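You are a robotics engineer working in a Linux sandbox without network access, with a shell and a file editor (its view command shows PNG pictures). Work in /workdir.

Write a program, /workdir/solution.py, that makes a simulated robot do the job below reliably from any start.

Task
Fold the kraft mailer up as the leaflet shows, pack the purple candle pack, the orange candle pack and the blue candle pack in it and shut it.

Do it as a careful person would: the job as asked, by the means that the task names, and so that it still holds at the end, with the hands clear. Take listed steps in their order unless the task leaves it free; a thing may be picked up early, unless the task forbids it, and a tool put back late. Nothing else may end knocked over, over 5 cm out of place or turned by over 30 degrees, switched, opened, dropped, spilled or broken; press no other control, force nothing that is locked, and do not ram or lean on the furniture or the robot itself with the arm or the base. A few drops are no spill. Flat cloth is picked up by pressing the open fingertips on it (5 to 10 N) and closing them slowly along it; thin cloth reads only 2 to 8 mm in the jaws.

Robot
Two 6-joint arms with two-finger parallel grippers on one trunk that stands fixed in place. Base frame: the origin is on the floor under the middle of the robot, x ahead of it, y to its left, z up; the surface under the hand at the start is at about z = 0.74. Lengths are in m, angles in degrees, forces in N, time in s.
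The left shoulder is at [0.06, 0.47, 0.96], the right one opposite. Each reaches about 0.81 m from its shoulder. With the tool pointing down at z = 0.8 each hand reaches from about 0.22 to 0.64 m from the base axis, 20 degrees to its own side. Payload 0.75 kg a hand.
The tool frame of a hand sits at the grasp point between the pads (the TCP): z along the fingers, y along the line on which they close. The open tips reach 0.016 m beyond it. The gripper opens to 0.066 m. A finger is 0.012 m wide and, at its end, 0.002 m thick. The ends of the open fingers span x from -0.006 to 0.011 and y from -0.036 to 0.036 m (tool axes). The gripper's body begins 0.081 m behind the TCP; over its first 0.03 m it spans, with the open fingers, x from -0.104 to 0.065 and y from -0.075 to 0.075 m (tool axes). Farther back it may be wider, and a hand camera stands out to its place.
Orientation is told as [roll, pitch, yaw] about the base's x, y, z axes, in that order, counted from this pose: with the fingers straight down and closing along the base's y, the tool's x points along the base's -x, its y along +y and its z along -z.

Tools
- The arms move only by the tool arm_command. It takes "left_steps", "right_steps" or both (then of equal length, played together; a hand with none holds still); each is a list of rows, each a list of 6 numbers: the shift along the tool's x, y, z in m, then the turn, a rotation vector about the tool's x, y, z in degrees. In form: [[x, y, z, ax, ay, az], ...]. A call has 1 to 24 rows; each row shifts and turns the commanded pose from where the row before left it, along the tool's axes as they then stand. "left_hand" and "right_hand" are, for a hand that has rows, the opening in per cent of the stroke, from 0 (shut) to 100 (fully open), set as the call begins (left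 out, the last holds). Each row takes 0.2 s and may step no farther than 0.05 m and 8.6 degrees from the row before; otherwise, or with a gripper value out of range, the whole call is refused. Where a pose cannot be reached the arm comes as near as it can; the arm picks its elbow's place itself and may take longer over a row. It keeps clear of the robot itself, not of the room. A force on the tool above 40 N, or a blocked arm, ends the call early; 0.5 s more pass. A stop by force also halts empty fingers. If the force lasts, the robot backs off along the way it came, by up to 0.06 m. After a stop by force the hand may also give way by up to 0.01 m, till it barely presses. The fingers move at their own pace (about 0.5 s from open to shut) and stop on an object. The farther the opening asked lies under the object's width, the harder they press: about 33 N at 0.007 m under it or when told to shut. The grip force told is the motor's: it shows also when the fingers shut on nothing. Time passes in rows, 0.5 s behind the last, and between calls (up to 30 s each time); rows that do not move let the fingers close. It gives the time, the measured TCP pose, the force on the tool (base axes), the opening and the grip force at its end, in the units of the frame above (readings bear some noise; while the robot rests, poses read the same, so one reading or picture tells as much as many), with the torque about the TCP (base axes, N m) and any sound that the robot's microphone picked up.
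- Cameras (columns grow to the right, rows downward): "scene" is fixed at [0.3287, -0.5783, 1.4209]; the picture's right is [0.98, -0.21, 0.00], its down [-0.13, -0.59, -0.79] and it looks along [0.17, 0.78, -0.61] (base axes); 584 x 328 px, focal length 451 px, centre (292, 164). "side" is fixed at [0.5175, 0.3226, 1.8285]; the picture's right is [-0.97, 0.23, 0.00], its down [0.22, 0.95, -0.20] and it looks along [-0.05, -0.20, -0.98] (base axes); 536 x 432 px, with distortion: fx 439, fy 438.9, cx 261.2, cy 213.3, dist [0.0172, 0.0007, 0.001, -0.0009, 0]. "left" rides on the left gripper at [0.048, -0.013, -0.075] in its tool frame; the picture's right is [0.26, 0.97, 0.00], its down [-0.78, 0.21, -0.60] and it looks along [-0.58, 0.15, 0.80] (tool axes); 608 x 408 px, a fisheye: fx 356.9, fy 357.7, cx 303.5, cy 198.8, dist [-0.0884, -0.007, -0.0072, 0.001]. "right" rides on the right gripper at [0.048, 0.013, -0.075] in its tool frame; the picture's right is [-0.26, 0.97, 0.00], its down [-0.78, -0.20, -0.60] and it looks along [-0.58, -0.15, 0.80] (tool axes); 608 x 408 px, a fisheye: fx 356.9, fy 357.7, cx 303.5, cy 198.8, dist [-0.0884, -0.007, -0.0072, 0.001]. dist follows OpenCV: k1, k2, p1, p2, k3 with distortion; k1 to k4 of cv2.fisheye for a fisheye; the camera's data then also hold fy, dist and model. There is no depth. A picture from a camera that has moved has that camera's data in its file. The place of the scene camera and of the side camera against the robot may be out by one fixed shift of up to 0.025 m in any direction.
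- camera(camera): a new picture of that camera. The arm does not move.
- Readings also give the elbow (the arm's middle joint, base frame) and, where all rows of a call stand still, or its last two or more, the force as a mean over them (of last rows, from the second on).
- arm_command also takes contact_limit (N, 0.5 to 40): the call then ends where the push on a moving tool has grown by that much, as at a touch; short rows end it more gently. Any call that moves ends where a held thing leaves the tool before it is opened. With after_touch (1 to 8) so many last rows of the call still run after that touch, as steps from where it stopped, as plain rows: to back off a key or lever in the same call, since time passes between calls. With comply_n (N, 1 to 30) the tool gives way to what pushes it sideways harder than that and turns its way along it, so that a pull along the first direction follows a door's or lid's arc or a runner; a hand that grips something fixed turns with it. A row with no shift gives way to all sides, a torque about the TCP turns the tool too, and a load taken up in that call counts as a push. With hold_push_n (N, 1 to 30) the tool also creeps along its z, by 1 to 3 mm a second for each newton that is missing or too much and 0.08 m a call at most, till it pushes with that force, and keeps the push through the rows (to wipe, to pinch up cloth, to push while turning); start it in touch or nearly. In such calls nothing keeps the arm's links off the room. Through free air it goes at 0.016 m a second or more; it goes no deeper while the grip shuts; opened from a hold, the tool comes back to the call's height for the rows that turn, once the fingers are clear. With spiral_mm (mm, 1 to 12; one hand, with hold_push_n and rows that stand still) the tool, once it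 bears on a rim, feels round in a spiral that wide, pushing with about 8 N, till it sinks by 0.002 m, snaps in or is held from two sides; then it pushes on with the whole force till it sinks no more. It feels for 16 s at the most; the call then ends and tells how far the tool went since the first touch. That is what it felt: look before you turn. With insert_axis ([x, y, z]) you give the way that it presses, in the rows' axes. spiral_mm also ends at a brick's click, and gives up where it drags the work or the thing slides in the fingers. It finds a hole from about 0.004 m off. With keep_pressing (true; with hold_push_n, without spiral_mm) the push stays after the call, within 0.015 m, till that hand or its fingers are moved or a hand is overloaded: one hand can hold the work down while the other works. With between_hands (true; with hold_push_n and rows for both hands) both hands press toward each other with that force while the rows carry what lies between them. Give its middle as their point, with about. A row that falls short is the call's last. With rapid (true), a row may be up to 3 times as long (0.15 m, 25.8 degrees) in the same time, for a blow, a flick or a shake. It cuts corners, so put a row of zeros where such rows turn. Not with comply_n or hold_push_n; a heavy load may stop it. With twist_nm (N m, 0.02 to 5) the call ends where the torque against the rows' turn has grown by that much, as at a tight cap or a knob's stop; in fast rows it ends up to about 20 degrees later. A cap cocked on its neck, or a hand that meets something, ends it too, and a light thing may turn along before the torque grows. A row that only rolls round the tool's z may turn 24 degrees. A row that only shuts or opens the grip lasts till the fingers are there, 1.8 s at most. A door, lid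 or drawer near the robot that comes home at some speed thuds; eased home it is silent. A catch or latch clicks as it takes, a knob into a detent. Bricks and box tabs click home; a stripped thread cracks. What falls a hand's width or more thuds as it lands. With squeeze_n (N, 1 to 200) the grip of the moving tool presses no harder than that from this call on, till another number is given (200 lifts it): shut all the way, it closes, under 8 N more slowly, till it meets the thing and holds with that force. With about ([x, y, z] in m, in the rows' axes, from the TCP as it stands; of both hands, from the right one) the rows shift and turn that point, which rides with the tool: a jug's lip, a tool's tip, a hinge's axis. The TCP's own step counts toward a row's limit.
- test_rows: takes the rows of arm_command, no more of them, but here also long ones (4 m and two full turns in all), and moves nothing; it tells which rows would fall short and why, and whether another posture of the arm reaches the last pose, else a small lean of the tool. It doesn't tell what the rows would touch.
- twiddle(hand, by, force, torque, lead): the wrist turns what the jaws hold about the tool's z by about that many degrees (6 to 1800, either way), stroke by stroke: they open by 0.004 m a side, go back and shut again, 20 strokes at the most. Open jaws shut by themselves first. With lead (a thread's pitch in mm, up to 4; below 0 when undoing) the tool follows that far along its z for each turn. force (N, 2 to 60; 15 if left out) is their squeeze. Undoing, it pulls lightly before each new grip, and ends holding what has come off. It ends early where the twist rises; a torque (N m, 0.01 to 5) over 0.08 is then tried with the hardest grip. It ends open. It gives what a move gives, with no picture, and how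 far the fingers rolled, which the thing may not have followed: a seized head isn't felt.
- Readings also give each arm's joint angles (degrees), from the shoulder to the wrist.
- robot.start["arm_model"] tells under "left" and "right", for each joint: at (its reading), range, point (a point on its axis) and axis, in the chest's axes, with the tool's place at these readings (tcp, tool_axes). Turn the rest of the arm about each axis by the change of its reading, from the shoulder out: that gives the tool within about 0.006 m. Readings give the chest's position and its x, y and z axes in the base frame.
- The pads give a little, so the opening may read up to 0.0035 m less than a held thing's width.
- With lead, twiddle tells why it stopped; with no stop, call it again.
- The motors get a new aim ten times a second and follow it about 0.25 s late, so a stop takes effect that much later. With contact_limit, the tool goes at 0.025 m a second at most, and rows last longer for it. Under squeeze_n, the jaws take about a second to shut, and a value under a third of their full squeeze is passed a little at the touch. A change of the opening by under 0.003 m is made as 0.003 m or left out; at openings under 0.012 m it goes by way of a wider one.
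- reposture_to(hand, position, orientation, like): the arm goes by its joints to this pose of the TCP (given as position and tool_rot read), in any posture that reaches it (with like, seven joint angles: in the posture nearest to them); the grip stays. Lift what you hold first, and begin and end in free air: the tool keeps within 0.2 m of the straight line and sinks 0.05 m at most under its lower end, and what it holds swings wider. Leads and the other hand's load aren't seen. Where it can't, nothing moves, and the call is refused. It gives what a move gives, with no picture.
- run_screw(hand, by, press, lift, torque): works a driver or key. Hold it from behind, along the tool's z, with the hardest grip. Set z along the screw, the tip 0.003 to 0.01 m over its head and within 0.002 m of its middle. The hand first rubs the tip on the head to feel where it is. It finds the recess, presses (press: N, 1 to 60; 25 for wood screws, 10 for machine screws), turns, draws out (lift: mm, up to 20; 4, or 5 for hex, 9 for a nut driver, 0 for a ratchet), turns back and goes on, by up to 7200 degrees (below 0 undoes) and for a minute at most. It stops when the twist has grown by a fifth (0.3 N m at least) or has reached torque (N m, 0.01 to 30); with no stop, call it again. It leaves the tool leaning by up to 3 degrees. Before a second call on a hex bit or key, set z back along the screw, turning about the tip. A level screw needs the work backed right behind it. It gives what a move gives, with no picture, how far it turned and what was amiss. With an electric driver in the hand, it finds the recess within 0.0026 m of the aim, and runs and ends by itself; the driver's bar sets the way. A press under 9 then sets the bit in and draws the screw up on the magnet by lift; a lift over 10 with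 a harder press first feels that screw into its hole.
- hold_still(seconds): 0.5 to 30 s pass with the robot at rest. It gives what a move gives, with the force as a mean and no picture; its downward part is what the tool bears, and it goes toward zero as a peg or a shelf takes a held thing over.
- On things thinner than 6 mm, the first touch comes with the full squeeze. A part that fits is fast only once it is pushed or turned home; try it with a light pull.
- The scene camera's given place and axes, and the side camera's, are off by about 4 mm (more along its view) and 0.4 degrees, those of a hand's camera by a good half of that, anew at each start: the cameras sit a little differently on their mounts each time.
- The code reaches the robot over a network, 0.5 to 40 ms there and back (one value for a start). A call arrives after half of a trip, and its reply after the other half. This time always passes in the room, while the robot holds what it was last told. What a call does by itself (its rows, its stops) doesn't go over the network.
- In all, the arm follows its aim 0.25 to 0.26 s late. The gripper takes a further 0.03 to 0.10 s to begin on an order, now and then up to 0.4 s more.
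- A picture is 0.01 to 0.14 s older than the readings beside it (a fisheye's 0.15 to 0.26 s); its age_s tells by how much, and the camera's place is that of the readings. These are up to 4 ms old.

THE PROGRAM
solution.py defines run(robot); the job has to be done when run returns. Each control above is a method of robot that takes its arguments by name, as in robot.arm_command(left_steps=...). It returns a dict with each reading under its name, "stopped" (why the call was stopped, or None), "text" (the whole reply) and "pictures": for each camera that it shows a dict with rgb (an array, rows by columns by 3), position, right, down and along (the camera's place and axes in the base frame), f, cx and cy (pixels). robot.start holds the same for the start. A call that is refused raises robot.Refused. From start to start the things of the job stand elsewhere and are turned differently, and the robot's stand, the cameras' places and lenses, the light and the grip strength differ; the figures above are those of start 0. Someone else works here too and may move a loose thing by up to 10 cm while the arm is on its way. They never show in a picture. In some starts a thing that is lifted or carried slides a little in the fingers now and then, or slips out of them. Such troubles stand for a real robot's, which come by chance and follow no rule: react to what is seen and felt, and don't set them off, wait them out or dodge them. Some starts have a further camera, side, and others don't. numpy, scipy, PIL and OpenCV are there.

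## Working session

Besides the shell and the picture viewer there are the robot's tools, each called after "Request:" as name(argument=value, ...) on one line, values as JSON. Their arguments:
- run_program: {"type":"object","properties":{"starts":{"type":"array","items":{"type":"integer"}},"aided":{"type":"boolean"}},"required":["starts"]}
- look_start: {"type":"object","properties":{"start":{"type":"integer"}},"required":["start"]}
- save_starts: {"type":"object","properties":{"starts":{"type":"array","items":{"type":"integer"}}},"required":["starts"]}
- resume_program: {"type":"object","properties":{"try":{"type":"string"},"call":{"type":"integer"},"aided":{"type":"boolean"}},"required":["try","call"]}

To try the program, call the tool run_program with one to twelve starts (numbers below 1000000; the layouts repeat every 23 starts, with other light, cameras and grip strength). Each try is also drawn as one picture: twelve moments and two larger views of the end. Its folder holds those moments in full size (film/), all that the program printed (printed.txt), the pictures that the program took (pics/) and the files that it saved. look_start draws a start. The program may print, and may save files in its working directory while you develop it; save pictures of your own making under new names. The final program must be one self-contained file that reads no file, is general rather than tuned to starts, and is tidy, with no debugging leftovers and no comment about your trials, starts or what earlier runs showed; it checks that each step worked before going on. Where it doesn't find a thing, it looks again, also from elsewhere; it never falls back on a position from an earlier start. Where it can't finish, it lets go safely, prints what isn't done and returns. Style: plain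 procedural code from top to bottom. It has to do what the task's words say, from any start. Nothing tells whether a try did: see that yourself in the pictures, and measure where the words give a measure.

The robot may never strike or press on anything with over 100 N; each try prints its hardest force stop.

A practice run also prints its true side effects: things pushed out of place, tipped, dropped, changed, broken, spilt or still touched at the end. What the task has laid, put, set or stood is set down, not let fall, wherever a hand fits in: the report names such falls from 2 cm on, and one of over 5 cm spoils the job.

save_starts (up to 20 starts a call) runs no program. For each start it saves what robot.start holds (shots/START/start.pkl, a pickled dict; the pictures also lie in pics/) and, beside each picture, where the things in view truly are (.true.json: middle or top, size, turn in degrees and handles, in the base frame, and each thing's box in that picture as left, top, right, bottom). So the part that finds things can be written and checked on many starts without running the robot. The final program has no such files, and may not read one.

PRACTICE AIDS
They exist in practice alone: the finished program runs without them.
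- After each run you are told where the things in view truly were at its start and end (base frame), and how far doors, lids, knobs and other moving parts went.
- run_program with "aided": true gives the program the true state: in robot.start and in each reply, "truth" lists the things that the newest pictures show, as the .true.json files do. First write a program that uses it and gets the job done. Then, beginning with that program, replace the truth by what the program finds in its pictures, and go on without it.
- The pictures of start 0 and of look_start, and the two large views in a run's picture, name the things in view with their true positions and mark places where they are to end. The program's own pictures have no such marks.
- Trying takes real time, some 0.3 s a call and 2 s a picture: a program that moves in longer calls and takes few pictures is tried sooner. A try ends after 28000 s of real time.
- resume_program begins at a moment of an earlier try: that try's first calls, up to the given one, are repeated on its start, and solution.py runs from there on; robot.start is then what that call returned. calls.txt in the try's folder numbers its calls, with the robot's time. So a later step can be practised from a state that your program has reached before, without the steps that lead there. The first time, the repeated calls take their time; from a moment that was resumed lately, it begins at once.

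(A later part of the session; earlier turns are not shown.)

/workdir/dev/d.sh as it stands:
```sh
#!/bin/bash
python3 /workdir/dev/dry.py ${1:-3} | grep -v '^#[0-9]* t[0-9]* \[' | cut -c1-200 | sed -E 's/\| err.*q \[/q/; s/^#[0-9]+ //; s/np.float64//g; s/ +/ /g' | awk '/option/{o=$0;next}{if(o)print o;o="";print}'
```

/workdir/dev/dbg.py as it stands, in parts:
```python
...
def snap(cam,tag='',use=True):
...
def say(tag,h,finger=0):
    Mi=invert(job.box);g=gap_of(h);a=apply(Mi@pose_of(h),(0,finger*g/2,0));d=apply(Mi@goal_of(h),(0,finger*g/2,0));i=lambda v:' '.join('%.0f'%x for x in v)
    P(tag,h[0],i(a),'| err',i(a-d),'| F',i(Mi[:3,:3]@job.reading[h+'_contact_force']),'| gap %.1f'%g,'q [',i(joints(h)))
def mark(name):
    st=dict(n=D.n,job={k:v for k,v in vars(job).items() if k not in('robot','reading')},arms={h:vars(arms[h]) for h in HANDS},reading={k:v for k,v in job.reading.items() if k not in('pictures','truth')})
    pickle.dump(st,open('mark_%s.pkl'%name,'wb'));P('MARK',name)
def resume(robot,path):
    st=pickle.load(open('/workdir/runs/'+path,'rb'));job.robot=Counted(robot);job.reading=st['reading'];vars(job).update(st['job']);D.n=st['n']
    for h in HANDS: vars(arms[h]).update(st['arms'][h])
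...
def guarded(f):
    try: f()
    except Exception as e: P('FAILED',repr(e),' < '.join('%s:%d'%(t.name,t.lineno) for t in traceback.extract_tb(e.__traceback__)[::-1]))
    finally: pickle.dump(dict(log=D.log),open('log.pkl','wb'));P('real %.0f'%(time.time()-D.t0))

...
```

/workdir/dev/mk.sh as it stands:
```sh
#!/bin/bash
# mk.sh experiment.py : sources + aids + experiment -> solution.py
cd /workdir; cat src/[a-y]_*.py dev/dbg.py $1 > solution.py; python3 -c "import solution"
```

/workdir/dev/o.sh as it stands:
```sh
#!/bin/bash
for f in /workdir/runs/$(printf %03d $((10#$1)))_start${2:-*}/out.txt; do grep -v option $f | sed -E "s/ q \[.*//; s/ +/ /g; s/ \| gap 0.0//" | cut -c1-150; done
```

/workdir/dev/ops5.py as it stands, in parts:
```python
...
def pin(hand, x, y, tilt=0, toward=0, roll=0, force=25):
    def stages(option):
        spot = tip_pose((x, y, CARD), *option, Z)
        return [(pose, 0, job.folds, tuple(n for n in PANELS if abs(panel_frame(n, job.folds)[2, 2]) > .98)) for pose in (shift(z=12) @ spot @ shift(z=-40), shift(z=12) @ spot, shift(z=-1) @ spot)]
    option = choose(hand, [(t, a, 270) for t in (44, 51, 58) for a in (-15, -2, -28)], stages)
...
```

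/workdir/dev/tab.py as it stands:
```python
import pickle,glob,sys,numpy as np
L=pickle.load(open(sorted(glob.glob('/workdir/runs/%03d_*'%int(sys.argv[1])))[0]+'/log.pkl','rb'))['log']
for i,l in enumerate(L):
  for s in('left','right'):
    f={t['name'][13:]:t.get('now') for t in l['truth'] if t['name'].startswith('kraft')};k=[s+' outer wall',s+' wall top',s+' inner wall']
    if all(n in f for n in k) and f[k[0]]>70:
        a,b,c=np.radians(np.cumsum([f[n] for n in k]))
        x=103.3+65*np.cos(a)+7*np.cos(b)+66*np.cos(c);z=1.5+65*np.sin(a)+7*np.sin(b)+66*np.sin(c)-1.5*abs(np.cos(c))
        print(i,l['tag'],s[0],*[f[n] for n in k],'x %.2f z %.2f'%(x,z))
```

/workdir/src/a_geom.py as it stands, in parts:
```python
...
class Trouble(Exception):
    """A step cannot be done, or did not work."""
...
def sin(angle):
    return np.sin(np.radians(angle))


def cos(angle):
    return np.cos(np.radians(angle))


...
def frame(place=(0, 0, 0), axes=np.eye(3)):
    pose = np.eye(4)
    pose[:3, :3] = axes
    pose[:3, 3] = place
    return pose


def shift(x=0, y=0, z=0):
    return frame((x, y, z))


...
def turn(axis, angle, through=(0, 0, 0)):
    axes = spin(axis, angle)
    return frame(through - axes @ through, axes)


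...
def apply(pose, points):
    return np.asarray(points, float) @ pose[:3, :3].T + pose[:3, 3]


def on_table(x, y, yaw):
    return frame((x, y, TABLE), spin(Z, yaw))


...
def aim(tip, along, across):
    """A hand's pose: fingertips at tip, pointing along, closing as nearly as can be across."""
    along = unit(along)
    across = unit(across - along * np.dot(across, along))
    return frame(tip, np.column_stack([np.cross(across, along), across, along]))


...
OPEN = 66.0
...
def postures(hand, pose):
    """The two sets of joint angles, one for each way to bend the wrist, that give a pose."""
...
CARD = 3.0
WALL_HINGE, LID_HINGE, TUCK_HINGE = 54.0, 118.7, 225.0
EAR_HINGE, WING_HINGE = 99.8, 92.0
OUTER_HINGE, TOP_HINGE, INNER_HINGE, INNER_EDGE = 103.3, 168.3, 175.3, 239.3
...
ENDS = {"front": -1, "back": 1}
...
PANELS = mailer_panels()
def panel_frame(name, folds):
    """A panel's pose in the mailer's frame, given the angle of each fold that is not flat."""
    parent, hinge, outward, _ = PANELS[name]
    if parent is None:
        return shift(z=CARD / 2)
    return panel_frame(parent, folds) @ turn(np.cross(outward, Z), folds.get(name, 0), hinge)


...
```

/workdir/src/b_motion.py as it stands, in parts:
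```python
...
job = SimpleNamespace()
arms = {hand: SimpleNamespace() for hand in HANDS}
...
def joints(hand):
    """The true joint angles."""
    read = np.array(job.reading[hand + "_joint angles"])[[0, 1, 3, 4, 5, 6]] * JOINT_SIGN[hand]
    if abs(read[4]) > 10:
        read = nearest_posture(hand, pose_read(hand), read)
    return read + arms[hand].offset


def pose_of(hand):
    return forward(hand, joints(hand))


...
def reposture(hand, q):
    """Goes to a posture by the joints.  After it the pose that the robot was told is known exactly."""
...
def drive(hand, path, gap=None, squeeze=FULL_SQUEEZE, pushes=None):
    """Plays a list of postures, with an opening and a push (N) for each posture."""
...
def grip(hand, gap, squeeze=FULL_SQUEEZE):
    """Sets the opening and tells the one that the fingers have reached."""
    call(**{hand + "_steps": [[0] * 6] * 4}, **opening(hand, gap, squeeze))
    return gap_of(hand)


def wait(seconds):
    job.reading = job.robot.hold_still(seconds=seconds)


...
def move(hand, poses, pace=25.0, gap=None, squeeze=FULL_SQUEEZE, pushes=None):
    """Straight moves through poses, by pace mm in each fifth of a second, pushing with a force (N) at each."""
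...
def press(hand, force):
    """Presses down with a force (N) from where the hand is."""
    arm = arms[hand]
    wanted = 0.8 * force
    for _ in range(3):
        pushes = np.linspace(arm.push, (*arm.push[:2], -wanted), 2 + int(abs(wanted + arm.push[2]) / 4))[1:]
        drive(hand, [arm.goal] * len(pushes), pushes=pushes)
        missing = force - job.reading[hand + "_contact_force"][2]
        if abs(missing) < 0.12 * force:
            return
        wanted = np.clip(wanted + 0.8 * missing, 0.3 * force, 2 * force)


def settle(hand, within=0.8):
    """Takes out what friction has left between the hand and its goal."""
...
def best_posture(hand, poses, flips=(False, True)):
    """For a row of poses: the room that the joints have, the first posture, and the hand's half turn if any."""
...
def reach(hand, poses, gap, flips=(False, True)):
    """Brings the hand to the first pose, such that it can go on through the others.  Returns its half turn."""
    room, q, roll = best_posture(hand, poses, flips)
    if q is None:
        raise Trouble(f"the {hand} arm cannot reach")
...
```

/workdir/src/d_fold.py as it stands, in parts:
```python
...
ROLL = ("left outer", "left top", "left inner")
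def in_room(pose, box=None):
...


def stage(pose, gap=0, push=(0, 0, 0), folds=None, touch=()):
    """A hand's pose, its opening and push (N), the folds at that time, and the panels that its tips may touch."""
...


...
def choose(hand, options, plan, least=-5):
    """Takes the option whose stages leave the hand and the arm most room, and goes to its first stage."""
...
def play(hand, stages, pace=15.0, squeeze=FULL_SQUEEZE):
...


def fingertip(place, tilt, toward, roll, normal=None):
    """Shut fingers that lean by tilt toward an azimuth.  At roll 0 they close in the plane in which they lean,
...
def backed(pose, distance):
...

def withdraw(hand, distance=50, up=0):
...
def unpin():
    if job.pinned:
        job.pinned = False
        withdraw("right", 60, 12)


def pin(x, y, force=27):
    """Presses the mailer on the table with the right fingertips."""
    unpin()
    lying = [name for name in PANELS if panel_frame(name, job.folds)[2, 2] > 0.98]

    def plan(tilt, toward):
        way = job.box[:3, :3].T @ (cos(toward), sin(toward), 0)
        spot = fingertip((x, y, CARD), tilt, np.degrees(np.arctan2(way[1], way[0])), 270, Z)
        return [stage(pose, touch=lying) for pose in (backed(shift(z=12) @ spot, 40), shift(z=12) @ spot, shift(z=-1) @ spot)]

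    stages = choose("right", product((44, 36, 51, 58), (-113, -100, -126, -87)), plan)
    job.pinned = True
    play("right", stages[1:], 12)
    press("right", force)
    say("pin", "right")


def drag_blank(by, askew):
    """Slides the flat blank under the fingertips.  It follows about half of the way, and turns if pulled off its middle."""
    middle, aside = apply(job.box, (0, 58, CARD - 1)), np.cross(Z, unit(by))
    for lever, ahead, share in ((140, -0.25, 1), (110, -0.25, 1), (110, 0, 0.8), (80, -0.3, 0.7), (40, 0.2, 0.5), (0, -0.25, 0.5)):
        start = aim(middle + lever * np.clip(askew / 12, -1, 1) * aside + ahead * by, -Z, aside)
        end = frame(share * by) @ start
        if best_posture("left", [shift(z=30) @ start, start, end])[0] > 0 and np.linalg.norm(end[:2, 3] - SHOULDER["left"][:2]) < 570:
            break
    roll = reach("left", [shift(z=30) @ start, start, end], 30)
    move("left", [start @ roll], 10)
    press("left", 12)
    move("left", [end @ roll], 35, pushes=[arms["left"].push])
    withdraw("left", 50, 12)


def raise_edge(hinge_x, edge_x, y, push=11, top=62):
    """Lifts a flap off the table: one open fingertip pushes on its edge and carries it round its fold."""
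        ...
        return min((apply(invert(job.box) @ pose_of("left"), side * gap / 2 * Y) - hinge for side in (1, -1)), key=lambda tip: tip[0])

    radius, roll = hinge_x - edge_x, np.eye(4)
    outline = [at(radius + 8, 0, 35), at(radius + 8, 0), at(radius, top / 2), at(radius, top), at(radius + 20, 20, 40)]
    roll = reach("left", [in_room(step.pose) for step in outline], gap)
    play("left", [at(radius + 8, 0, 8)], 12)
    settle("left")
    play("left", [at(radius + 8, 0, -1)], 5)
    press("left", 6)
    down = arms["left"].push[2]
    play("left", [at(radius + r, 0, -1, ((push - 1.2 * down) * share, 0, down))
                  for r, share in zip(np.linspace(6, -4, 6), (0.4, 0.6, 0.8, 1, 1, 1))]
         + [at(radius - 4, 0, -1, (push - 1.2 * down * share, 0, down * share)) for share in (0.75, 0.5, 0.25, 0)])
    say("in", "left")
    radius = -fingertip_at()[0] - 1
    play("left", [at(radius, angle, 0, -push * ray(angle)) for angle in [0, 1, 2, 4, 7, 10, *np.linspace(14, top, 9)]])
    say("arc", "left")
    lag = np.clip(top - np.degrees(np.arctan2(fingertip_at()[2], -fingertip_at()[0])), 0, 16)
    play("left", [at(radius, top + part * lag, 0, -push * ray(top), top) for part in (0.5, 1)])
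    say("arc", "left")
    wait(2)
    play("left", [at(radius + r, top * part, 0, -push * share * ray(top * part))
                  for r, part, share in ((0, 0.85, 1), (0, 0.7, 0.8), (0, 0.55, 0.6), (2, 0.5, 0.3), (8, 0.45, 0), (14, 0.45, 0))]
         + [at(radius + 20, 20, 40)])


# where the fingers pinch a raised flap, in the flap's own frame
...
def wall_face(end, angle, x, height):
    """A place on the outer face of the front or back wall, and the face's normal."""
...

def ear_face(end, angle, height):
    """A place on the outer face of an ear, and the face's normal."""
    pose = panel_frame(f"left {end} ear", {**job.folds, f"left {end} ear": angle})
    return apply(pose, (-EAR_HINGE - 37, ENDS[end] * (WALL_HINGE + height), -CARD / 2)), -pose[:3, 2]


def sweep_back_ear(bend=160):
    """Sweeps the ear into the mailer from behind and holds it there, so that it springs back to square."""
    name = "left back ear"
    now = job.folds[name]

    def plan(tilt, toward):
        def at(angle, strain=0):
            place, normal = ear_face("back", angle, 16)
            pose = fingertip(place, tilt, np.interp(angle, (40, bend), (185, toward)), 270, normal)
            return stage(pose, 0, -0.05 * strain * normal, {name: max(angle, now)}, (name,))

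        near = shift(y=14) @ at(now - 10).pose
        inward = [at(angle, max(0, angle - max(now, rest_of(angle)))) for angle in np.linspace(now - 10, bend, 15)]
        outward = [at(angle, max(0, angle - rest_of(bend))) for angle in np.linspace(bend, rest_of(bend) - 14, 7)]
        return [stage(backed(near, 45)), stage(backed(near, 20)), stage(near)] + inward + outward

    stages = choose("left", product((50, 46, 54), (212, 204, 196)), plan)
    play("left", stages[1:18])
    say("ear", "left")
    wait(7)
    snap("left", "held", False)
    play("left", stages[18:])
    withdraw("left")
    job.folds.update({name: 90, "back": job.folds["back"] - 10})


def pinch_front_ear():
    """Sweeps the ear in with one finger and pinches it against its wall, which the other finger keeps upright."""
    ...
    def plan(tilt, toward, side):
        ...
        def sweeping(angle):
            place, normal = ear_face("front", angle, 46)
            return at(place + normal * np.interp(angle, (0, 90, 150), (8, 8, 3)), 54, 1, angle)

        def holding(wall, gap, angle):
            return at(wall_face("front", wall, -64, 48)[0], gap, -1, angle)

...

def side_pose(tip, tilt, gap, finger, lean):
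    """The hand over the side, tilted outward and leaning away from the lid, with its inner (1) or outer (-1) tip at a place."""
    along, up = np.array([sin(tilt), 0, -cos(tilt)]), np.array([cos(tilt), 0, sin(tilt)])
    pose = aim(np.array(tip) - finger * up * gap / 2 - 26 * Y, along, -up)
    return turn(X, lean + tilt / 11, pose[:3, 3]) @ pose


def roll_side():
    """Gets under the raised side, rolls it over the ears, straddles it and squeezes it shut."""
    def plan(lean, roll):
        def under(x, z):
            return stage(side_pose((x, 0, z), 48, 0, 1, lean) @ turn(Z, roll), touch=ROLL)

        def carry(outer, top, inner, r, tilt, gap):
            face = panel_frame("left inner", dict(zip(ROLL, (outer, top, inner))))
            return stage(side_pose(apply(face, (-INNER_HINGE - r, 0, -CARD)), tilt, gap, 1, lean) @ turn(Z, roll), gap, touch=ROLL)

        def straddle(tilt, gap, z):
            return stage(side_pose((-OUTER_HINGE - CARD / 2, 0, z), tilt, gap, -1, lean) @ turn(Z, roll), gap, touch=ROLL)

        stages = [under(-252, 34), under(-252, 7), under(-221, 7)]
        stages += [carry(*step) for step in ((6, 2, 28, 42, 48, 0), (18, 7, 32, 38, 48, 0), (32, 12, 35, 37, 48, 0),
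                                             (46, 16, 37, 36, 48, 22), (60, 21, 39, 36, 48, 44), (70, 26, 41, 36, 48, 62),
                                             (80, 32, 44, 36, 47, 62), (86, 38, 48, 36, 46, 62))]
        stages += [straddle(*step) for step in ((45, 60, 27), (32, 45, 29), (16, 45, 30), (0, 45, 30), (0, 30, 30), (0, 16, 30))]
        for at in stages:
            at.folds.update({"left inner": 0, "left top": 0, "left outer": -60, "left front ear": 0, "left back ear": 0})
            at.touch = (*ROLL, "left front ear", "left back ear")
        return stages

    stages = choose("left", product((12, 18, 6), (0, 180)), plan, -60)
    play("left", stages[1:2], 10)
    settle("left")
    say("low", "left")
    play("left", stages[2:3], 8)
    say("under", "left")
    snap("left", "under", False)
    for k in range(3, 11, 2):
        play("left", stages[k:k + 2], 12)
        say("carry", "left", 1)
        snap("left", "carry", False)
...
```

```bash
cd /workdir; python3 - <<'E'
s=open('src/d_fold.py').read()
i=s.index("def side_pose")
s=s[:i]+'''def side_pose(tip, tilt, gap, finger, lean):
    """The hand over the side, tilted outward and leaning away from the lid, with its inner (1) or outer (-1) tip at a place."""
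    along, up = np.array([sin(tilt), 0, -cos(tilt)]), np.array([cos(tilt), 0, sin(tilt)])
    pose = aim(np.array(tip) - finger * up * gap / 2, along, -up)
    return turn(X, lean + tilt / 11, pose[:3, 3]) @ pose


def roll_side():
    """Gets under the raised side, rolls it over the ears, straddles it and squeezes it shut."""
    def plan(y, lean, roll):
        def at(tip, tilt, gap, finger, folds):
            return stage(side_pose(tip, tilt, gap, finger, lean) @ turn(Z, roll), gap, folds=dict(zip(ROLL, folds)), touch=ROLL)

        def carry(outer, top, inner, r, tilt, gap):
            face = panel_frame("left inner", dict(zip(ROLL, (outer, top, inner))))
            return at(apply(face, (-INNER_HINGE - r, y, -CARD)), tilt, gap, 1, (outer, top, inner))

        stages = [at((x, y, z), 48, 0, 1, (0, 0, 24)) for x, z in ((-252, 34), (-252, 7), (-221, 7))]
        stages += [carry(*step) for step in ((6, 2, 28, 42, 48, 0), (18, 7, 32, 38, 48, 0), (32, 12, 35, 37, 48, 0),
                                             (46, 16, 37, 36, 48, 22), (60, 21, 39, 36, 48, 44), (70, 26, 41, 36, 48, 62),
                                             (80, 32, 44, 36, 47, 62), (86, 38, 48, 36, 46, 62))]
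        stages += [at((-OUTER_HINGE - CARD / 2, y + dy, z), tilt, gap, -1, (90, 70, 110))
                   for tilt, gap, dy, z in ((45, 60, 0, 27), (32, 45, 0, 29), (16, 45, 2, 30), (0, 45, 4, 30), (0, 30, 6, 26), (0, 18, 8, 21))]
        return stages

    stages = choose("left", [(-22, 18, 0), (-22, 14, 0), (-14, 6, 180), (-14, 12, 180)], plan, -12)
    play("left", stages[1:2], 10)
    settle("left")
    play("left", stages[2:3], 8)
    play("left", stages[3:11], 12)
    snap("left", "carried", False)
    play("left", stages[11:], 12)
    snap("left", "straddled", False)
    grip("left", 0)
    wait(1)
    say("shut", "left")
    snap("left", "shut", False)
    grip("left", 0, 9)
    held = pose_of("left")
    reposture("left", joints("left"))
    move("left", [shift(z=-7) @ held], 3, pushes=[-14 * Z])
    say("dragged", "left")
    snap("left", "dragged", False)
    grip("left", 30)
    withdraw("left", 80)
    job.folds.update(dict.fromkeys((*ROLL, "left front ear", "left back ear"), 90))


def press_side(force=18):
    """Presses the top of the side down with the flank of the fingers, so that its tabs click into their slots."""
    def plan(y, tilt, toward):
        def at(z):
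            return stage(fingertip((-95.5, y, z), tilt, toward, 270) @ shift(x=-10.6, z=20), touch=ROLL)

        return [stage(backed(at(90).pose, 30)), at(90), at(76), at(69)]

    stages = choose("left", product((-16, -8), (44, 50), (200, 190, 180)), plan)
    play("left", stages[1:3], 10)
    play("left", stages[3:], 3)
    press("left", force)
    say("pressed", "left")
    play("left", stages[2::-1], 10)
    job.folds.update(dict.fromkeys(ENDS, 88))


def carry_mailer(places):
    """Slides the mailer through some places by its finished side."""
    for lean, roll in ((6, 180), (12, 180), (16, 0)):
        grasp = side_pose((-100, -16, 40), 0, 0, 0, lean) @ turn(Z, roll)
        poses = [in_room(backed(grasp, 60))] + [in_room(grasp, box) for box in [job.box] + places]
        if best_posture("left", poses, (False,))[0] > 0:
            break
    reach("left", poses, 34, (False,))
    move("left", poses[1:2], 15)
    if grip("left", 0) < 5:
        raise Trouble("the fingers missed the side")
    move("left", poses[2:], 22)
    job.box = places[-1]
    grip("left", 34)
    withdraw("left", 60)


def turn_round():
    """Turns the mailer by half a turn, keeping its flat side away from the rack, and mirrors its frame."""
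    carry_mailer([on_table(*place) for place in ((390, 290, -85), (400, 295, -60), (415, 295, -30), (425, 280, 0),
                                                 (420, 245, 30), (410, 205, 60), (400, 175, 90))])
    job.box = job.box @ np.diag([-1, 1, 1, 1])
    job.folds = {name: job.folds[name.replace("left", "right") if "left" in name else name.replace("right", "left")] for name in PANELS}
'''
s=s.replace("def sweep_back_ear(bend=160)","def sweep_back_ear(bend=172)")
s=s.replace('''stages = choose("left", product((50, 46, 54), (212, 204, 196)), plan)''','''stages = choose("left", product((50, 46, 54), (212, 204, 196)), plan, -12)''')
old=s[s.index("    def plan(tilt, toward):\n        way = job.box"):s.index('    job.pinned = True')]
new='''    def plan(tilt, toward, roll):
        way = job.box[:3, :3].T @ (cos(toward), sin(toward), 0)
        spot = fingertip((x, y, CARD), tilt, np.degrees(np.arctan2(way[1], way[0])), roll, Z)
        return [stage(pose, touch=lying) for pose in (backed(shift(z=12) @ spot, 40), shift(z=12) @ spot, shift(z=-1) @ spot)]

    options = [(tilt, toward, roll) for roll in (270, 0, 180) for tilt in (44, 36, 51, 58) for toward in (-113, -100, -126, -87, -74)]
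    stages = choose("right", options, plan)
'''
s=s.replace(old,new)
open('src/d_fold.py','w').write(s)
E
cat > dev/e25.py <<'E'

def run(robot):
    resume(robot,'067_start12/mark_pressed.pkl');guarded(go)
def see(tag=''): snap('scene',tag);snap('side',tag)
def go():
    withdraw('left',30);unpin();reposture('right',postures('right',aim((340,-300,960),-Z,Y))[0])
    turn_round();see('turned');mark('turned')
    pin(10,-15)
    sweep_back_ear();see('ear')
    pinch_front_ear();see('ear')
    mark('ears')
    raise_edge(-172,-INNER_EDGE,0,11,54);snap('left','raised');mark('raised')
    roll_side();snap('left','rolled');mark('rolled');press_side();see();mark('pressed')
E
dev/mk.sh dev/e25.py; python3 dev/dry.py 12 | grep -v '\] ' | cut -c1-150 | sed -E 's/\| err.*q \[/q/'
```

```text
#293 t440 FAILED Trouble('the fingers missed the side') carry_mailer:1008 < turn_round:1017 < go:1115 < guarded:1077
#293 t440 real 2
```

```bash
cd /workdir; cat dev/dry.py; sed -i 's/if grip("left", 0) < 5:/if grip("left", 0) < 1.5:/' src/d_fold.py; dev/mk.sh dev/e25.py; python3 dev/dry.py 12 | grep -v '\] ' | cut -c1-150 | sed -E 's/\| err.*q \[/q/'
```

```text
"""dry run of solution.py: kinematics only"""
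import sys,os,pickle;sys.path.insert(0,'/workdir');os.makedirs('/tmp/dry',exist_ok=True);os.chdir('/tmp/dry')
import solution as S,numpy as np,time
from scipy.spatial.transform import Rotation as Rot
class Dry:
    Refused=Exception
    def __init__(s,st):
        s.start=pickle.load(open('/workdir/shots/%d/start.pkl'%st,'rb'));sys.path.insert(0,'/workdir/dev');import cam
        s.start['truth']=list(cam.truth(st).values());s.r={k:v for k,v in s.start.items() if k not in('pictures','truth')}
    def reply(s,dt):
        r=dict(S.job.reading);r.pop('pictures',0);r['clock']=r['clock']+dt;r['stopped']=None;r['text']=''
        for h in S.HANDS:
            q=S.arms[h].goal-S.arms[h].offset if not hasattr(s,'like') or s.like[0]!=h else s.like[1];p=S.forward(h,q)@S.frame(-S.TIP)
            r[h+'_position']=p[:3,3]/1000;r[h+'_tool_rot']=Rot.from_matrix(p[:3,:3]@S.DOWN).as_euler('xyz',degrees=True);r[h+'_joint angles']=np.insert(q*S.JOINT_SIGN[h],2,0)
        s.__dict__.pop('like',0);return r
    def arm_command(s,**k):
        n=len(k.get('left_steps') or k.get('right_steps'));r=s.reply(.5+.2*n)
        for h in S.HANDS:
            if h+'_hand' in k: r[h+'_finger_gap']=max(.002,k[h+'_hand']*.00066)
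            for row in k.get(h+'_steps',[]): assert np.linalg.norm(row[:3])<=.05 and np.linalg.norm(row[3:])<=8.6,row
        return r
    def reposture_to(s,hand,like,**k):
        s.like=(hand,np.array(like)[[0,1,3,4,5,6]]*S.JOINT_SIGN[hand]);return s.reply(3)
    def hold_still(s,seconds): return s.reply(seconds)
    def camera(s,camera): return dict(pictures={camera:s.start['pictures'].get(camera)},truth=[dict(name='x',now=9)])
S.D.dry=True
S.run(Dry(int(sys.argv[1]) if len(sys.argv)>1 else 3));print(open('/tmp/dry/out.txt').read())
#299 t450 MARK turned
#299 t450 FAILED Trouble('the right hand finds no room to work') choose:631 < pin:682 < go:1116 < guarded:1077
#299 t450 real 3
```

```bash
cd /workdir; cat > dev/e23.py <<'E'

def run(robot):
    resume(robot,'067_start12/mark_pressed.pkl');guarded(go)
def go():
    global choose
    withdraw('left',30);unpin();reposture('right',postures('right',aim((340,-300,960),-Z,Y))[0])
    turn_round();choose=survey;print({k:round(v) for k,v in job.folds.items()})
    pin(10,-15)
E
dev/mk.sh dev/e23.py; python3 dev/dry.py 12 | grep -v '\] ' | cut -c1-350 | head -64
```

```text
{'base': 0, 'front': 88, 'back': 88, 'lid': 0, 'tuck': 0, 'left front ear': -10, 'left back ear': -25, 'left wing': 0, 'left outer': 0, 'left top': 1, 'left inner': 0, 'right front ear': 90, 'right back ear': 90, 'right wing': 16, 'right outer': 90, 'right top': 94, 'right inner': 86}
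(44, -113, 270) -23 stage 2 right wing arm -inf
(44, -100, 270) -15 stage 2 lid arm -inf
(44, -126, 270) -24 stage 1 right wing arm -inf
(44, -87, 270) -15 stage 2 right outer arm -inf
(44, -74, 270) -15 stage 2 right outer arm -inf
(36, -113, 270) -15 stage 2 right back ear arm -inf
(36, -100, 270) -15 stage 2 right outer arm -inf
(36, -126, 270) -25 stage 2 right wing arm -inf
(36, -87, 270) -15 stage 2 right outer arm -inf
(36, -74, 270) -15 stage 2 right front ear arm -inf
(51, -113, 270) -25 stage 1 right wing arm -inf
(51, -100, 270) -15 stage 2 lid arm -inf
(51, -126, 270) -18 stage 2 right wing arm -inf
(51, -87, 270) -12 stage 2 right top arm -inf
(51, -74, 270) -15 stage 2 right outer arm -inf
(58, -113, 270) -24 stage 1 right wing arm -inf
(58, -100, 270) -15 stage 2 right top arm -inf
(58, -126, 270) -17 stage 1 lid arm -inf
(58, -87, 270) -15 stage 2 right inner arm -inf
(58, -74, 270) -15 stage 2 right front ear arm -inf
(44, -113, 0) -24 stage 2 right wing arm -inf
(44, -100, 0) -18 stage 0 right wing arm -inf
(44, -126, 0) -23 stage 1 right wing arm -inf
(44, -87, 0) -18 stage 1 right wing arm -inf
(44, -74, 0) -17 stage 2 right wing arm -inf
(36, -113, 0) -17 stage 0 right wing arm -inf
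(36, -100, 0) -15 stage 2 right outer arm -inf
(36, -126, 0) -24 stage 1 right wing arm -inf
(36, -87, 0) -20 stage 1 right wing arm -inf
(36, -74, 0) -16 stage 2 right wing arm -inf
(51, -113, 0) -24 stage 2 right wing arm -inf
(51, -100, 0) -15 stage 0 right wing arm -inf
(51, -126, 0) -17 stage 1 right wing arm -inf
(51, -87, 0) -15 stage 1 right wing arm -inf
(51, -74, 0) -17 stage 2 right wing arm -inf
(58, -113, 0) -23 stage 2 right wing arm -inf
(58, -100, 0) -17 stage 2 right wing arm -inf
(58, -126, 0) -17 stage 2 right wing arm -inf
(58, -87, 0) -15 stage 2 right front ear arm -inf
(58, -74, 0) -15 stage 2 right front ear arm -inf
(44, -113, 180) -23 stage 2 right wing arm -inf
(44, -100, 180) -15 stage 2 right outer arm -inf
(44, -126, 180) -23 stage 2 right wing arm -inf
(44, -87, 180) -15 stage 2 right inner arm -inf
(44, -74, 180) -15 stage 1 right top arm -inf
(36, -113, 180) -15 stage 2 right inner arm -inf
(36, -100, 180) -15 stage 2 right outer arm -inf
(36, -126, 180) -24 stage 1 right wing arm -inf
(36, -87, 180) -15 stage 2 right top arm -inf
(36, -74, 180) -15 stage 2 right top arm -inf
(51, -113, 180) -24 stage 2 right wing arm -inf
(51, -100, 180) -15 stage 0 right wing arm -inf
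(51, -126, 180) -17 stage 1 right wing arm -inf
(51, -87, 180) -15 stage 2 right front ear arm -inf
(51, -74, 180) -15 stage 1 right top arm -inf
(58, -113, 180) -24 stage 1 right wing arm -inf
(58, -100, 180) -15 stage 2 right outer arm -inf
(58, -126, 180) -17 stage 2 right wing arm -inf
(58, -87, 180) -15 stage 2 right outer arm -inf
(58, -74, 180) -15 stage 2 right front ear arm -inf
#297 t450 FAILED Trouble('surveyed') survey:1108 < pin:682 < go:1116 < guarded:1077
#297 t450 real 4
```

```bash
cd /workdir; python3 - <<'E'
s=open('src/d_fold.py').read()
s=s.replace('''    options = [(tilt, toward, roll) for roll in (270, 0, 180) for tilt in (44, 36, 51, 58) for toward in (-113, -100, -126, -87, -74)]
    stages = choose("right", options, plan)
''','''    stages = choose("right", product((44, 36, 51, 58), (-113, -100, -126, -87)), plan)
''').replace("def plan(tilt, toward, roll):\n        way = job.box","def plan(tilt, toward):\n        way = job.box").replace("np.degrees(np.arctan2(way[1], way[0])), roll, Z)","np.degrees(np.arctan2(way[1], way[0])), 270, Z)")
s=s.replace('''        job.pinned = False
        withdraw("right", 60, 12)
''','''        job.pinned = False
        if arms["right"].clamping:
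            press("right", 0)
            grip("right", 30)
        withdraw("right", 60, 12)
''')
s=s.replace('''    job.pinned = True
    play("right", stages[1:], 12)
    press("right", force)
    say("pin", "right")
''','''    job.pinned, arms["right"].clamping = True, False
    play("right", stages[1:], 12)
    press("right", force)
    say("pin", "right")


def clamp_front(force=22):
    """Holds the mailer down by its front wall with the right hand, from over the finished side."""
    def plan(x, tilt):
        spot = fingertip((x, -WALL_HINGE - 1.5, 44), tilt, 0, 270)
        return [stage(pose, 30) for pose in (backed(shift(z=40) @ spot, 20), shift(z=40) @ spot, spot)]

    stages = choose("right", product((20, 30), (50, 44, 56)), plan)
    job.pinned = arms["right"].clamping = True
    play("right", stages[1:], 12)
    if grip("right", 0) < 0.8:
        raise Trouble("the fingers missed the front wall")
    reposture("right", joints("right"))
    press("right", force)
    say("clamp", "right")
''')
s=s.replace("(410, 205, 60), (400, 175, 90))","(405, 200, 58), (385, 165, 85))")
open('src/d_fold.py','w').write(s)
s=open('src/b_motion.py').read()
s=s.replace('''        if abs(missing) < 0.12 * force:''','''        if abs(missing) < 0.12 * force or not force:''')
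open('src/b_motion.py','w').write(s)
E
sed -i 's/pin(10,-15)/clamp_front()/; s/withdraw(.left.,30);unpin()/arms["right"].clamping=False;withdraw("left",30);unpin()/' dev/e25.py; dev/mk.sh dev/e25.py; python3 dev/dry.py 12 | grep -v '\] ' | cut -c1-150 | sed -E 's/\| err.*q \[/q/'
```

```text
#299 t450 MARK turned
#299 t450   option (20, 50) card 8 arm -inf
#299 t450   option (20, 44) card 8 arm -inf
#299 t450   option (20, 56) card 1 arm -inf
#299 t450   option (30, 50) card 2 arm -inf
#299 t450   option (30, 44) card 8 arm -inf
#299 t450   option (30, 56) card -3 arm -inf
#299 t450 FAILED Trouble('the right hand finds no room to work') choose:631 < clamp_front:697 < go:1134 < guarded:1095
#299 t450 real 2
```

```bash
cd /workdir; cat >> src/b_motion.py <<'E'


def park(hand):
    """Takes a hand up and out to its own side."""
    reach(hand, [aim((360, 420 if hand == "left" else -300, 960), -Z, Y)], OPEN)
E
python3 - <<'E'
s=open('/workdir/src/d_fold.py').read()
s=s.replace('''    job.folds = {name: job.folds[name.replace("left", "right") if "left" in name else name.replace("right", "left")] for name in PANELS}
''','''    job.folds = {name: job.folds[name.replace("left", "right") if "left" in name else name.replace("right", "left")] for name in PANELS}
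    park("left")
''')
open('/workdir/src/d_fold.py','w').write(s)
E
sed -i "s/reposture('right',postures('right',aim((340,-300,960),-Z,Y))\[0\])/park('right')/" dev/e25.py; dev/mk.sh dev/e25.py; python3 dev/dry.py 12 | grep -v '\] ' | cut -c1-150 | sed -E 's/\| err.*q \[/q/'
```

```text
#302 t462 MARK turned
#302 t462   option (20, 50) card 8 arm 6
#302 t462   option (20, 44) card 8 arm 3
#302 t462   option (30, 44) card 8 arm 6
#308 t477 clamp r 30 -56 44 q 51 64 45 38 39 -57
#308 t477   option (50, 212) card -2 arm 24
#313 t488 ear l -64 44 18 q -15 40 107 129 -67 -33
#319 t498   option (12, 225, 1) card 8 arm -inf
#319 t498   option (12, 225, -1) card 8 arm 28
#326 t513 ear l -64 -54 50 q -27 35 89 -13 61 -105
#331 t516 MARK ears
#339 t531 in l -222 0 2 q -5 26 120 -24 36 20
#340 t534 arc l -196 0 45 q -30 26 111 26 57 -42
#341 t535 arc l -196 -0 45 q -30 26 111 26 57 -42
#344 t540 MARK raised
#344 t540   option (-22, 18, 0) card 4 arm 2
#344 t540   option (-22, 14, 0) card 8 arm 1
#344 t540   option (-14, 6, 180) card 8 arm 6
#344 t540   option (-14, 12, 180) card 7 arm 4
#360 t561 shut l -96 -6 21 q -30 31 103 -3 51 -23
#364 t567 dragged l -96 -6 14 q -30 32 103 -3 50 -23
#368 t570 MARK rolled
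#368 t570   option (-16, 44, 200) card 8 arm 35
#368 t570   option (-8, 44, 200) card 8 arm 35
#377 t584 pressed l -75 -1 62 q -13 32 107 131 -64 -47
#380 t585 MARK pressed
#380 t585 real 11
```

Request:
resume_program(try="067_start12", call=284, aided=true)

```text
start 12: the program ran to its end; ended at 589 s after 103 calls; force stops 0; side effects: mailer front is still touched; picture: runs/068_start12/film.png
truly, at the start (base frame, m): kraft mailer middle [0.398, 0.108, 0.741], turned -59.0 degrees; candle pack middle [0.369, -0.212, 0.787], turned -88.0 degrees; kraft mailer inside top [0.401, 0.11, 0.743], turned -59.0 degrees; candle pack middle [0.433, -0.21, 0.787], turned -88.0 degrees; candle pack middle [0.497, -0.209, 0.787], turned -88.0 degrees; order rack middle [0.433, -0.21, 0.756], turned -88.0 degrees; kraft mailer right front ear middle [0.387, -0.042, 0.741], turned to -0.0 degrees (shut 90.0, open 0.0); kraft mailer front wall middle [0.323, 0.064, 0.741], turned to 0.0 degrees (shut 90.0, open 0.0); kraft mailer left front ear middle [0.261, 0.171, 0.741], turned to -0.0 degrees (shut 90.0, open 0.0); kraft mailer left outer wall middle [0.328, 0.225, 0.741], turned to -0.0 degrees (shut 90.0, open 0.0); kraft mailer right inner wall middle [0.503, -0.07, 0.741], turned to 0.0 degrees (shut 90.0, open 0.0); kraft mailer right wall top middle [0.485, -0.04, 0.741], turned to 0.0 degrees (shut 90.0, open 0.0); kraft mailer left wall top middle [0.31, 0.256, 0.741], turned to -0.0 degrees (shut 90.0, open 0.0); kraft mailer right outer wall middle [0.467, -0.009, 0.741], turned to -0.0 degrees (shut 90.0, open 0.0); kraft mailer back wall middle [0.472, 0.152, 0.741], turned to -0.0 degrees (shut 90.0, open 0.0); kraft mailer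 left back ear middle [0.408, 0.258, 0.741], turned to 0.0 degrees (shut 90.0, open 0.0)
truly, at the end (base frame, m): kraft mailer middle [0.367, 0.164, 0.742], turned 91.0 degrees; candle pack middle [0.369, -0.212, 0.787], turned -88.0 degrees; kraft mailer inside top [0.363, 0.164, 0.743], turned 91.0 degrees; candle pack middle [0.433, -0.21, 0.787], turned -88.0 degrees; candle pack middle [0.497, -0.209, 0.787], turned -88.0 degrees; kraft mailer front wall middle [0.422, 0.164, 0.774], turned to 88.4 degrees (shut 90.0, open 0.0); kraft mailer right lid wing middle [0.309, 0.279, 0.859], turned to -0.9 degrees (shut 90.0, open 0.0); kraft mailer left inner wall middle [0.368, 0.068, 0.774], turned to 86.6 degrees (shut 90.0, open 0.0); kraft mailer left wall top middle [0.368, 0.064, 0.806], turned to 92.7 degrees (shut 90.0, open 0.0); kraft mailer left outer wall middle [0.368, 0.06, 0.774], turned to 89.6 degrees (shut 90.0, open 0.0); kraft mailer right front ear middle [0.402, 0.279, 0.773], turned to 52.8 degrees (shut 90.0, open 0.0); kraft mailer right back ear middle [0.335, 0.26, 0.773], turned to 97.8 degrees (shut 90.0, open 0.0); kraft mailer right inner wall middle [0.365, 0.335, 0.781], turned to 18.4 degrees (shut 90.0, open 0.0); kraft mailer left back ear middle [0.338, 0.064, 0.773], turned to 89.5 degrees (shut 90.0, open 0.0); kraft mailer back wall middle [0.313, 0.163, 0.774], turned to 89.2 degrees (shut 90.0, open 0.0); kraft mailer right outer wall middle [0.366, 0.3, 0.742], turned to 0.6 degrees (shut 90.0, open 0.0)
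truly, parts that move: kraft mailer right front ear turns from 90 (shut) to 0 (open) degrees: -0 at the start, -10 to 90.9 on the way, 52.8 at the end; kraft mailer front wall turns from 90 (shut) to 0 (open) degrees: 0 at the start, 0 to 91.2 on the way, 88.4 at the end; kraft mailer left front ear turns from 90 (shut) to 0 (open) degrees: -0 at the start, -0 to 90 on the way, 89.5 at the end; kraft mailer left outer wall turns from 90 (shut) to 0 (open) degrees: -0 at the start, -0 to 89.8 on the way, 89.6 at the end; kraft mailer right inner wall turns from 90 (shut) to 0 (open) degrees: 0 at the start, 0 to 41.2 on the way, 18.4 at the end; kraft mailer right wall top turns from 90 (shut) to 0 (open) degrees: 0 at the start, -1 to 125.8 on the way, 70.5 at the end; kraft mailer left wall top turns from 90 (shut) to 0 (open) degrees: -0 at the start, -0 to 94.9 on the way, 92.7 at the end; kraft mailer right outer wall turns from 90 (shut) to 0 (open) degrees: -0 at the start, -0 to 8.7 on the way, 0.6 at the end
```

```bash
cd /workdir; dev/o.sh 68 | grep -v " scene "; python3 dev/tab.py 68 | tail -7
```

```text
#302 t461 [1] turned side (375 171 85) fr=88 ba=88 Rfrea=-10 Rbaea=-25
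#302 t461 MARK turned
#309 t474 clamp r 31 -55 45 | err 0 0 0 | F -11 -7 21 | gap 2.1
#314 t487 ear l -65 44 19 | err -2 -0 1 | F -2 1 3
#316 t494 [2] held left (373 171 86) fr=89 ba=89 Lfrea=90 Lou=90 Lto=93 Lin=86 Rfrea=-10 Rbaea=172
#320 t498 [4] ear side (373 171 86) fr=89 ba=89 Lfrea=90 Lou=90 Lto=93 Lin=86 Rfrea=-10 Rbaea=102
#327 t514 ear l -64 -55 52 | err -0 -1 2 | F -2 -0 1 | gap 6.5
#328 t514 [5] held left (371 170 87) fr=90 ba=89 Lbaea=90 Lou=90 Lto=93 Lin=86 Rfrea=53 Rbaea=102
#332 t517 [7] ear side (370 170 87) fr=90 ba=89 Lbaea=90 Lou=90 Lto=93 Lin=86 Rfrea=53 Rbaea=102
#332 t517 MARK ears
#343 t532 in l -219 2 2 | err 3 2 -0 | F -9 -2 3 | gap 28.8
#344 t536 arc l -202 4 39 | err -7 4 -3 | F -14 8 7 | gap 28.1
#345 t537 arc l -193 4 42 | err -5 4 -4 | F -11 3 -2 | gap 27.5
#348 t542 [8] raised left (365 162 92) fr=89 ba=89 Lwi=16 Lou=90 Lto=93 Rfrea=53 Rin=10
#348 t542 MARK raised
#362 t560 [9] carried left (366 163 91) fr=87 ba=89 Lbaea=90 Lou=90 Lto=93 Lin=86 Rfrea=83 Rbaea=102 Rou=4 Rto=115 Rin=34
#367 t567 [10] straddled left (366 163 91) fr=87 ba=89 li=-3 Lou=90 Lto=93 Lin=86 Rfrea=82 Rbaea=102 Rto=71 Rin=18
#369 t570 shut l -95 -16 25 | err 0 -2 4 | F 4 -6 0 | gap 2.1
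#370 t570 [11] shut left (366 163 91) fr=88 ba=89 Lbaea=90 Lou=90 Lto=93 Lin=86 Rfrea=91 Rbaea=102 Rto=71 Rin=18
#373 t574 dragged l -97 -14 17 | err -1 2 -1 | F 1 -0 13 | gap 2.5
#374 t574 [12] dragged left (366 163 91) fr=91 ba=88 li=-3 Lbaea=90 Lou=90 Lto=93 Lin=87 Rfrea=90 Rbaea=102 Rto=71 Rin=18
#377 t577 [13] rolled left (367 164 91) fr=89 ba=88 Lbaea=90 Lou=90 Lto=93 Lin=87 Rfrea=53 Rbaea=102 Rin=18
#377 t577 MARK rolled
#384 t587 pressed l -86 -3 42 | err -11 5 -20 | F 1 -8 12
#387 t589 [15] side (367 164 91) fr=88 ba=89 Lbaea=90 Lou=90 Lto=93 Lin=87 Rfrea=53 Rbaea=98 Rin=18
#387 t589 MARK pressed
#387 t589 real 289
9 carried l 89.6 92.8 86.5 x 95.49 z 0.19
10 straddled l 89.6 92.8 86.5 x 95.49 z 0.19
11 shut l 89.6 92.8 86.5 x 95.49 z 0.19
12 dragged l 89.6 92.8 86.6 x 95.61 z 0.19
13 rolled l 89.6 92.8 86.6 x 95.61 z 0.19
14  l 89.6 92.7 86.6 x 95.49 z 0.20
15  l 89.6 92.7 86.6 x 95.49 z 0.20
```

View /workdir/runs/068_start12/film.png

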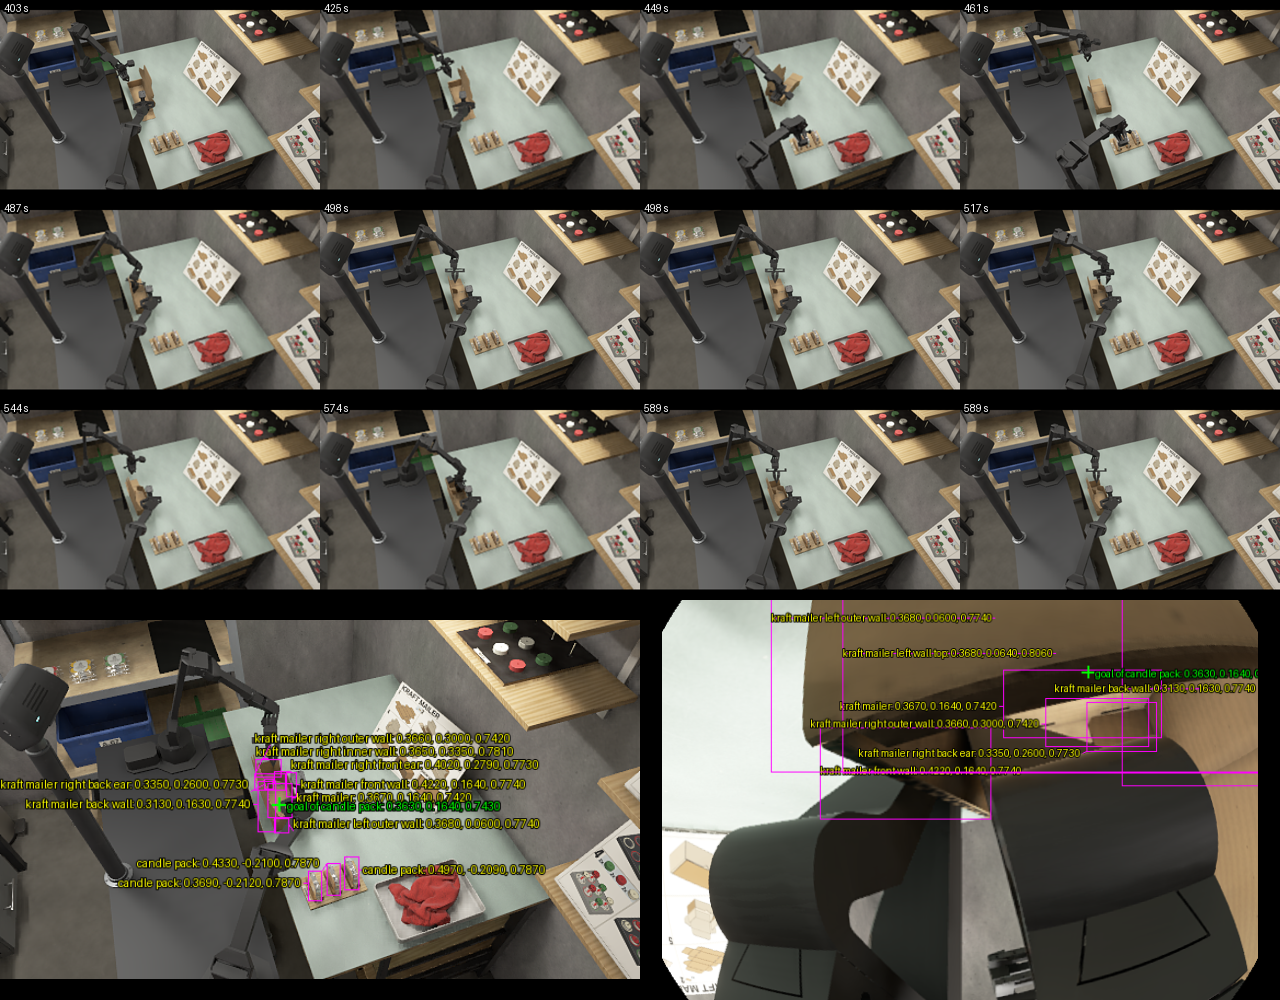

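```bash
cd /workdir; python3 - <<'E'
s=open('src/d_fold.py').read()
s=s.replace("def ear_face(end, angle, height):","def ear_face(end, angle, radius, height):").replace("(-EAR_HINGE - 37, ENDS[end] * (WALL_HINGE + height), -CARD / 2)","(-EAR_HINGE - radius, ENDS[end] * (WALL_HINGE + height), -CARD / 2)")
s=s.replace('ear_face("back", angle, 16)','ear_face("back", angle, 35, 17)').replace('ear_face("front", angle, 46)','ear_face("front", angle, 30, 30)')
s=s.replace('wall_face("front", wall, -64, 48)[0]','wall_face("front", wall, -70, np.interp(gap, (7, 44), (38, 48)))[0]')
s=s.replace("def clamp_front(force=22)","def clamp_front(force=28)")
s=s.replace('''def drag_blank''','''def brace(force):
    """Lets the right hand lean against a push that the left one is about to give."""
    arm = arms["right"]
    drive("right", [arm.goal] * 3, pushes=np.linspace(arm.push, arm.push * Z - force * job.box[:3, 0], 4)[1:])


def drag_blank''')
s=s.replace('''    press("left", 6)
''','''    press("left", 6)
    brace(4)
''')
s=s.replace('''         + [at(radius + 20, 20, 40)])
''','''         + [at(radius + 20, 20, 40)])
    brace(0)
''')
open('src/d_fold.py','w').write(s)
E
cat > dev/e25.py <<'E'

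def run(robot):
    resume(robot,'068_start12/mark_turned.pkl');guarded(go)
def see(tag=''): snap('scene',tag);snap('side',tag)
def go():
    clamp_front();see()
    sweep_back_ear();see('ear')
    pinch_front_ear();see('ear')
    mark('ears')
    raise_edge(-172,-INNER_EDGE,-28,11,54);snap('left','raised');mark('raised')
    roll_side();snap('left','rolled');mark('rolled');press_side();see();mark('pressed')
E
sed -i 's/for t in tr if .now. in t and t\[.name.\].startswith(.kraft.)}$/&/' dev/dbg.py
sed -i 's/for n in PANELS if abs/for n in PANELS if abs/' dev/dbg.py; dev/mk.sh dev/e25.py; dev/d.sh 12
```

```text
t461 option (30, 44) card 8 arm 7
t479 clamp r 30 -56 44 q 52 63 46 38 38 -56
t479 option (50, 204) card -2 arm 25
t490 ear l -66 45 19 q -13 36 116 123 -62 -31
t500 option (20, 225, -1) card 7 arm 12
t517 ear l -70 -53 40 q -23 37 90 160 -64 84
t520 MARK ears
t536 in l -222 -28 2 q -4 28 116 -23 38 19
t540 arc l -196 -28 45 q -29 28 107 26 58 -40
t540 arc l -196 -28 45 q -29 28 107 26 58 -40
t546 MARK raised
t546 option (-14, 12, 180) card 7 arm 4
t568 shut l -96 -6 21 q -30 30 106 -3 50 -23
t573 dragged l -96 -6 14 q -30 30 106 -3 49 -23
t576 MARK rolled
t576 option (-8, 44, 200) card 8 arm 36
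t590 pressed l -75 -1 62 q -13 30 110 130 -63 -45
t592 MARK pressed
t592 real 7
```

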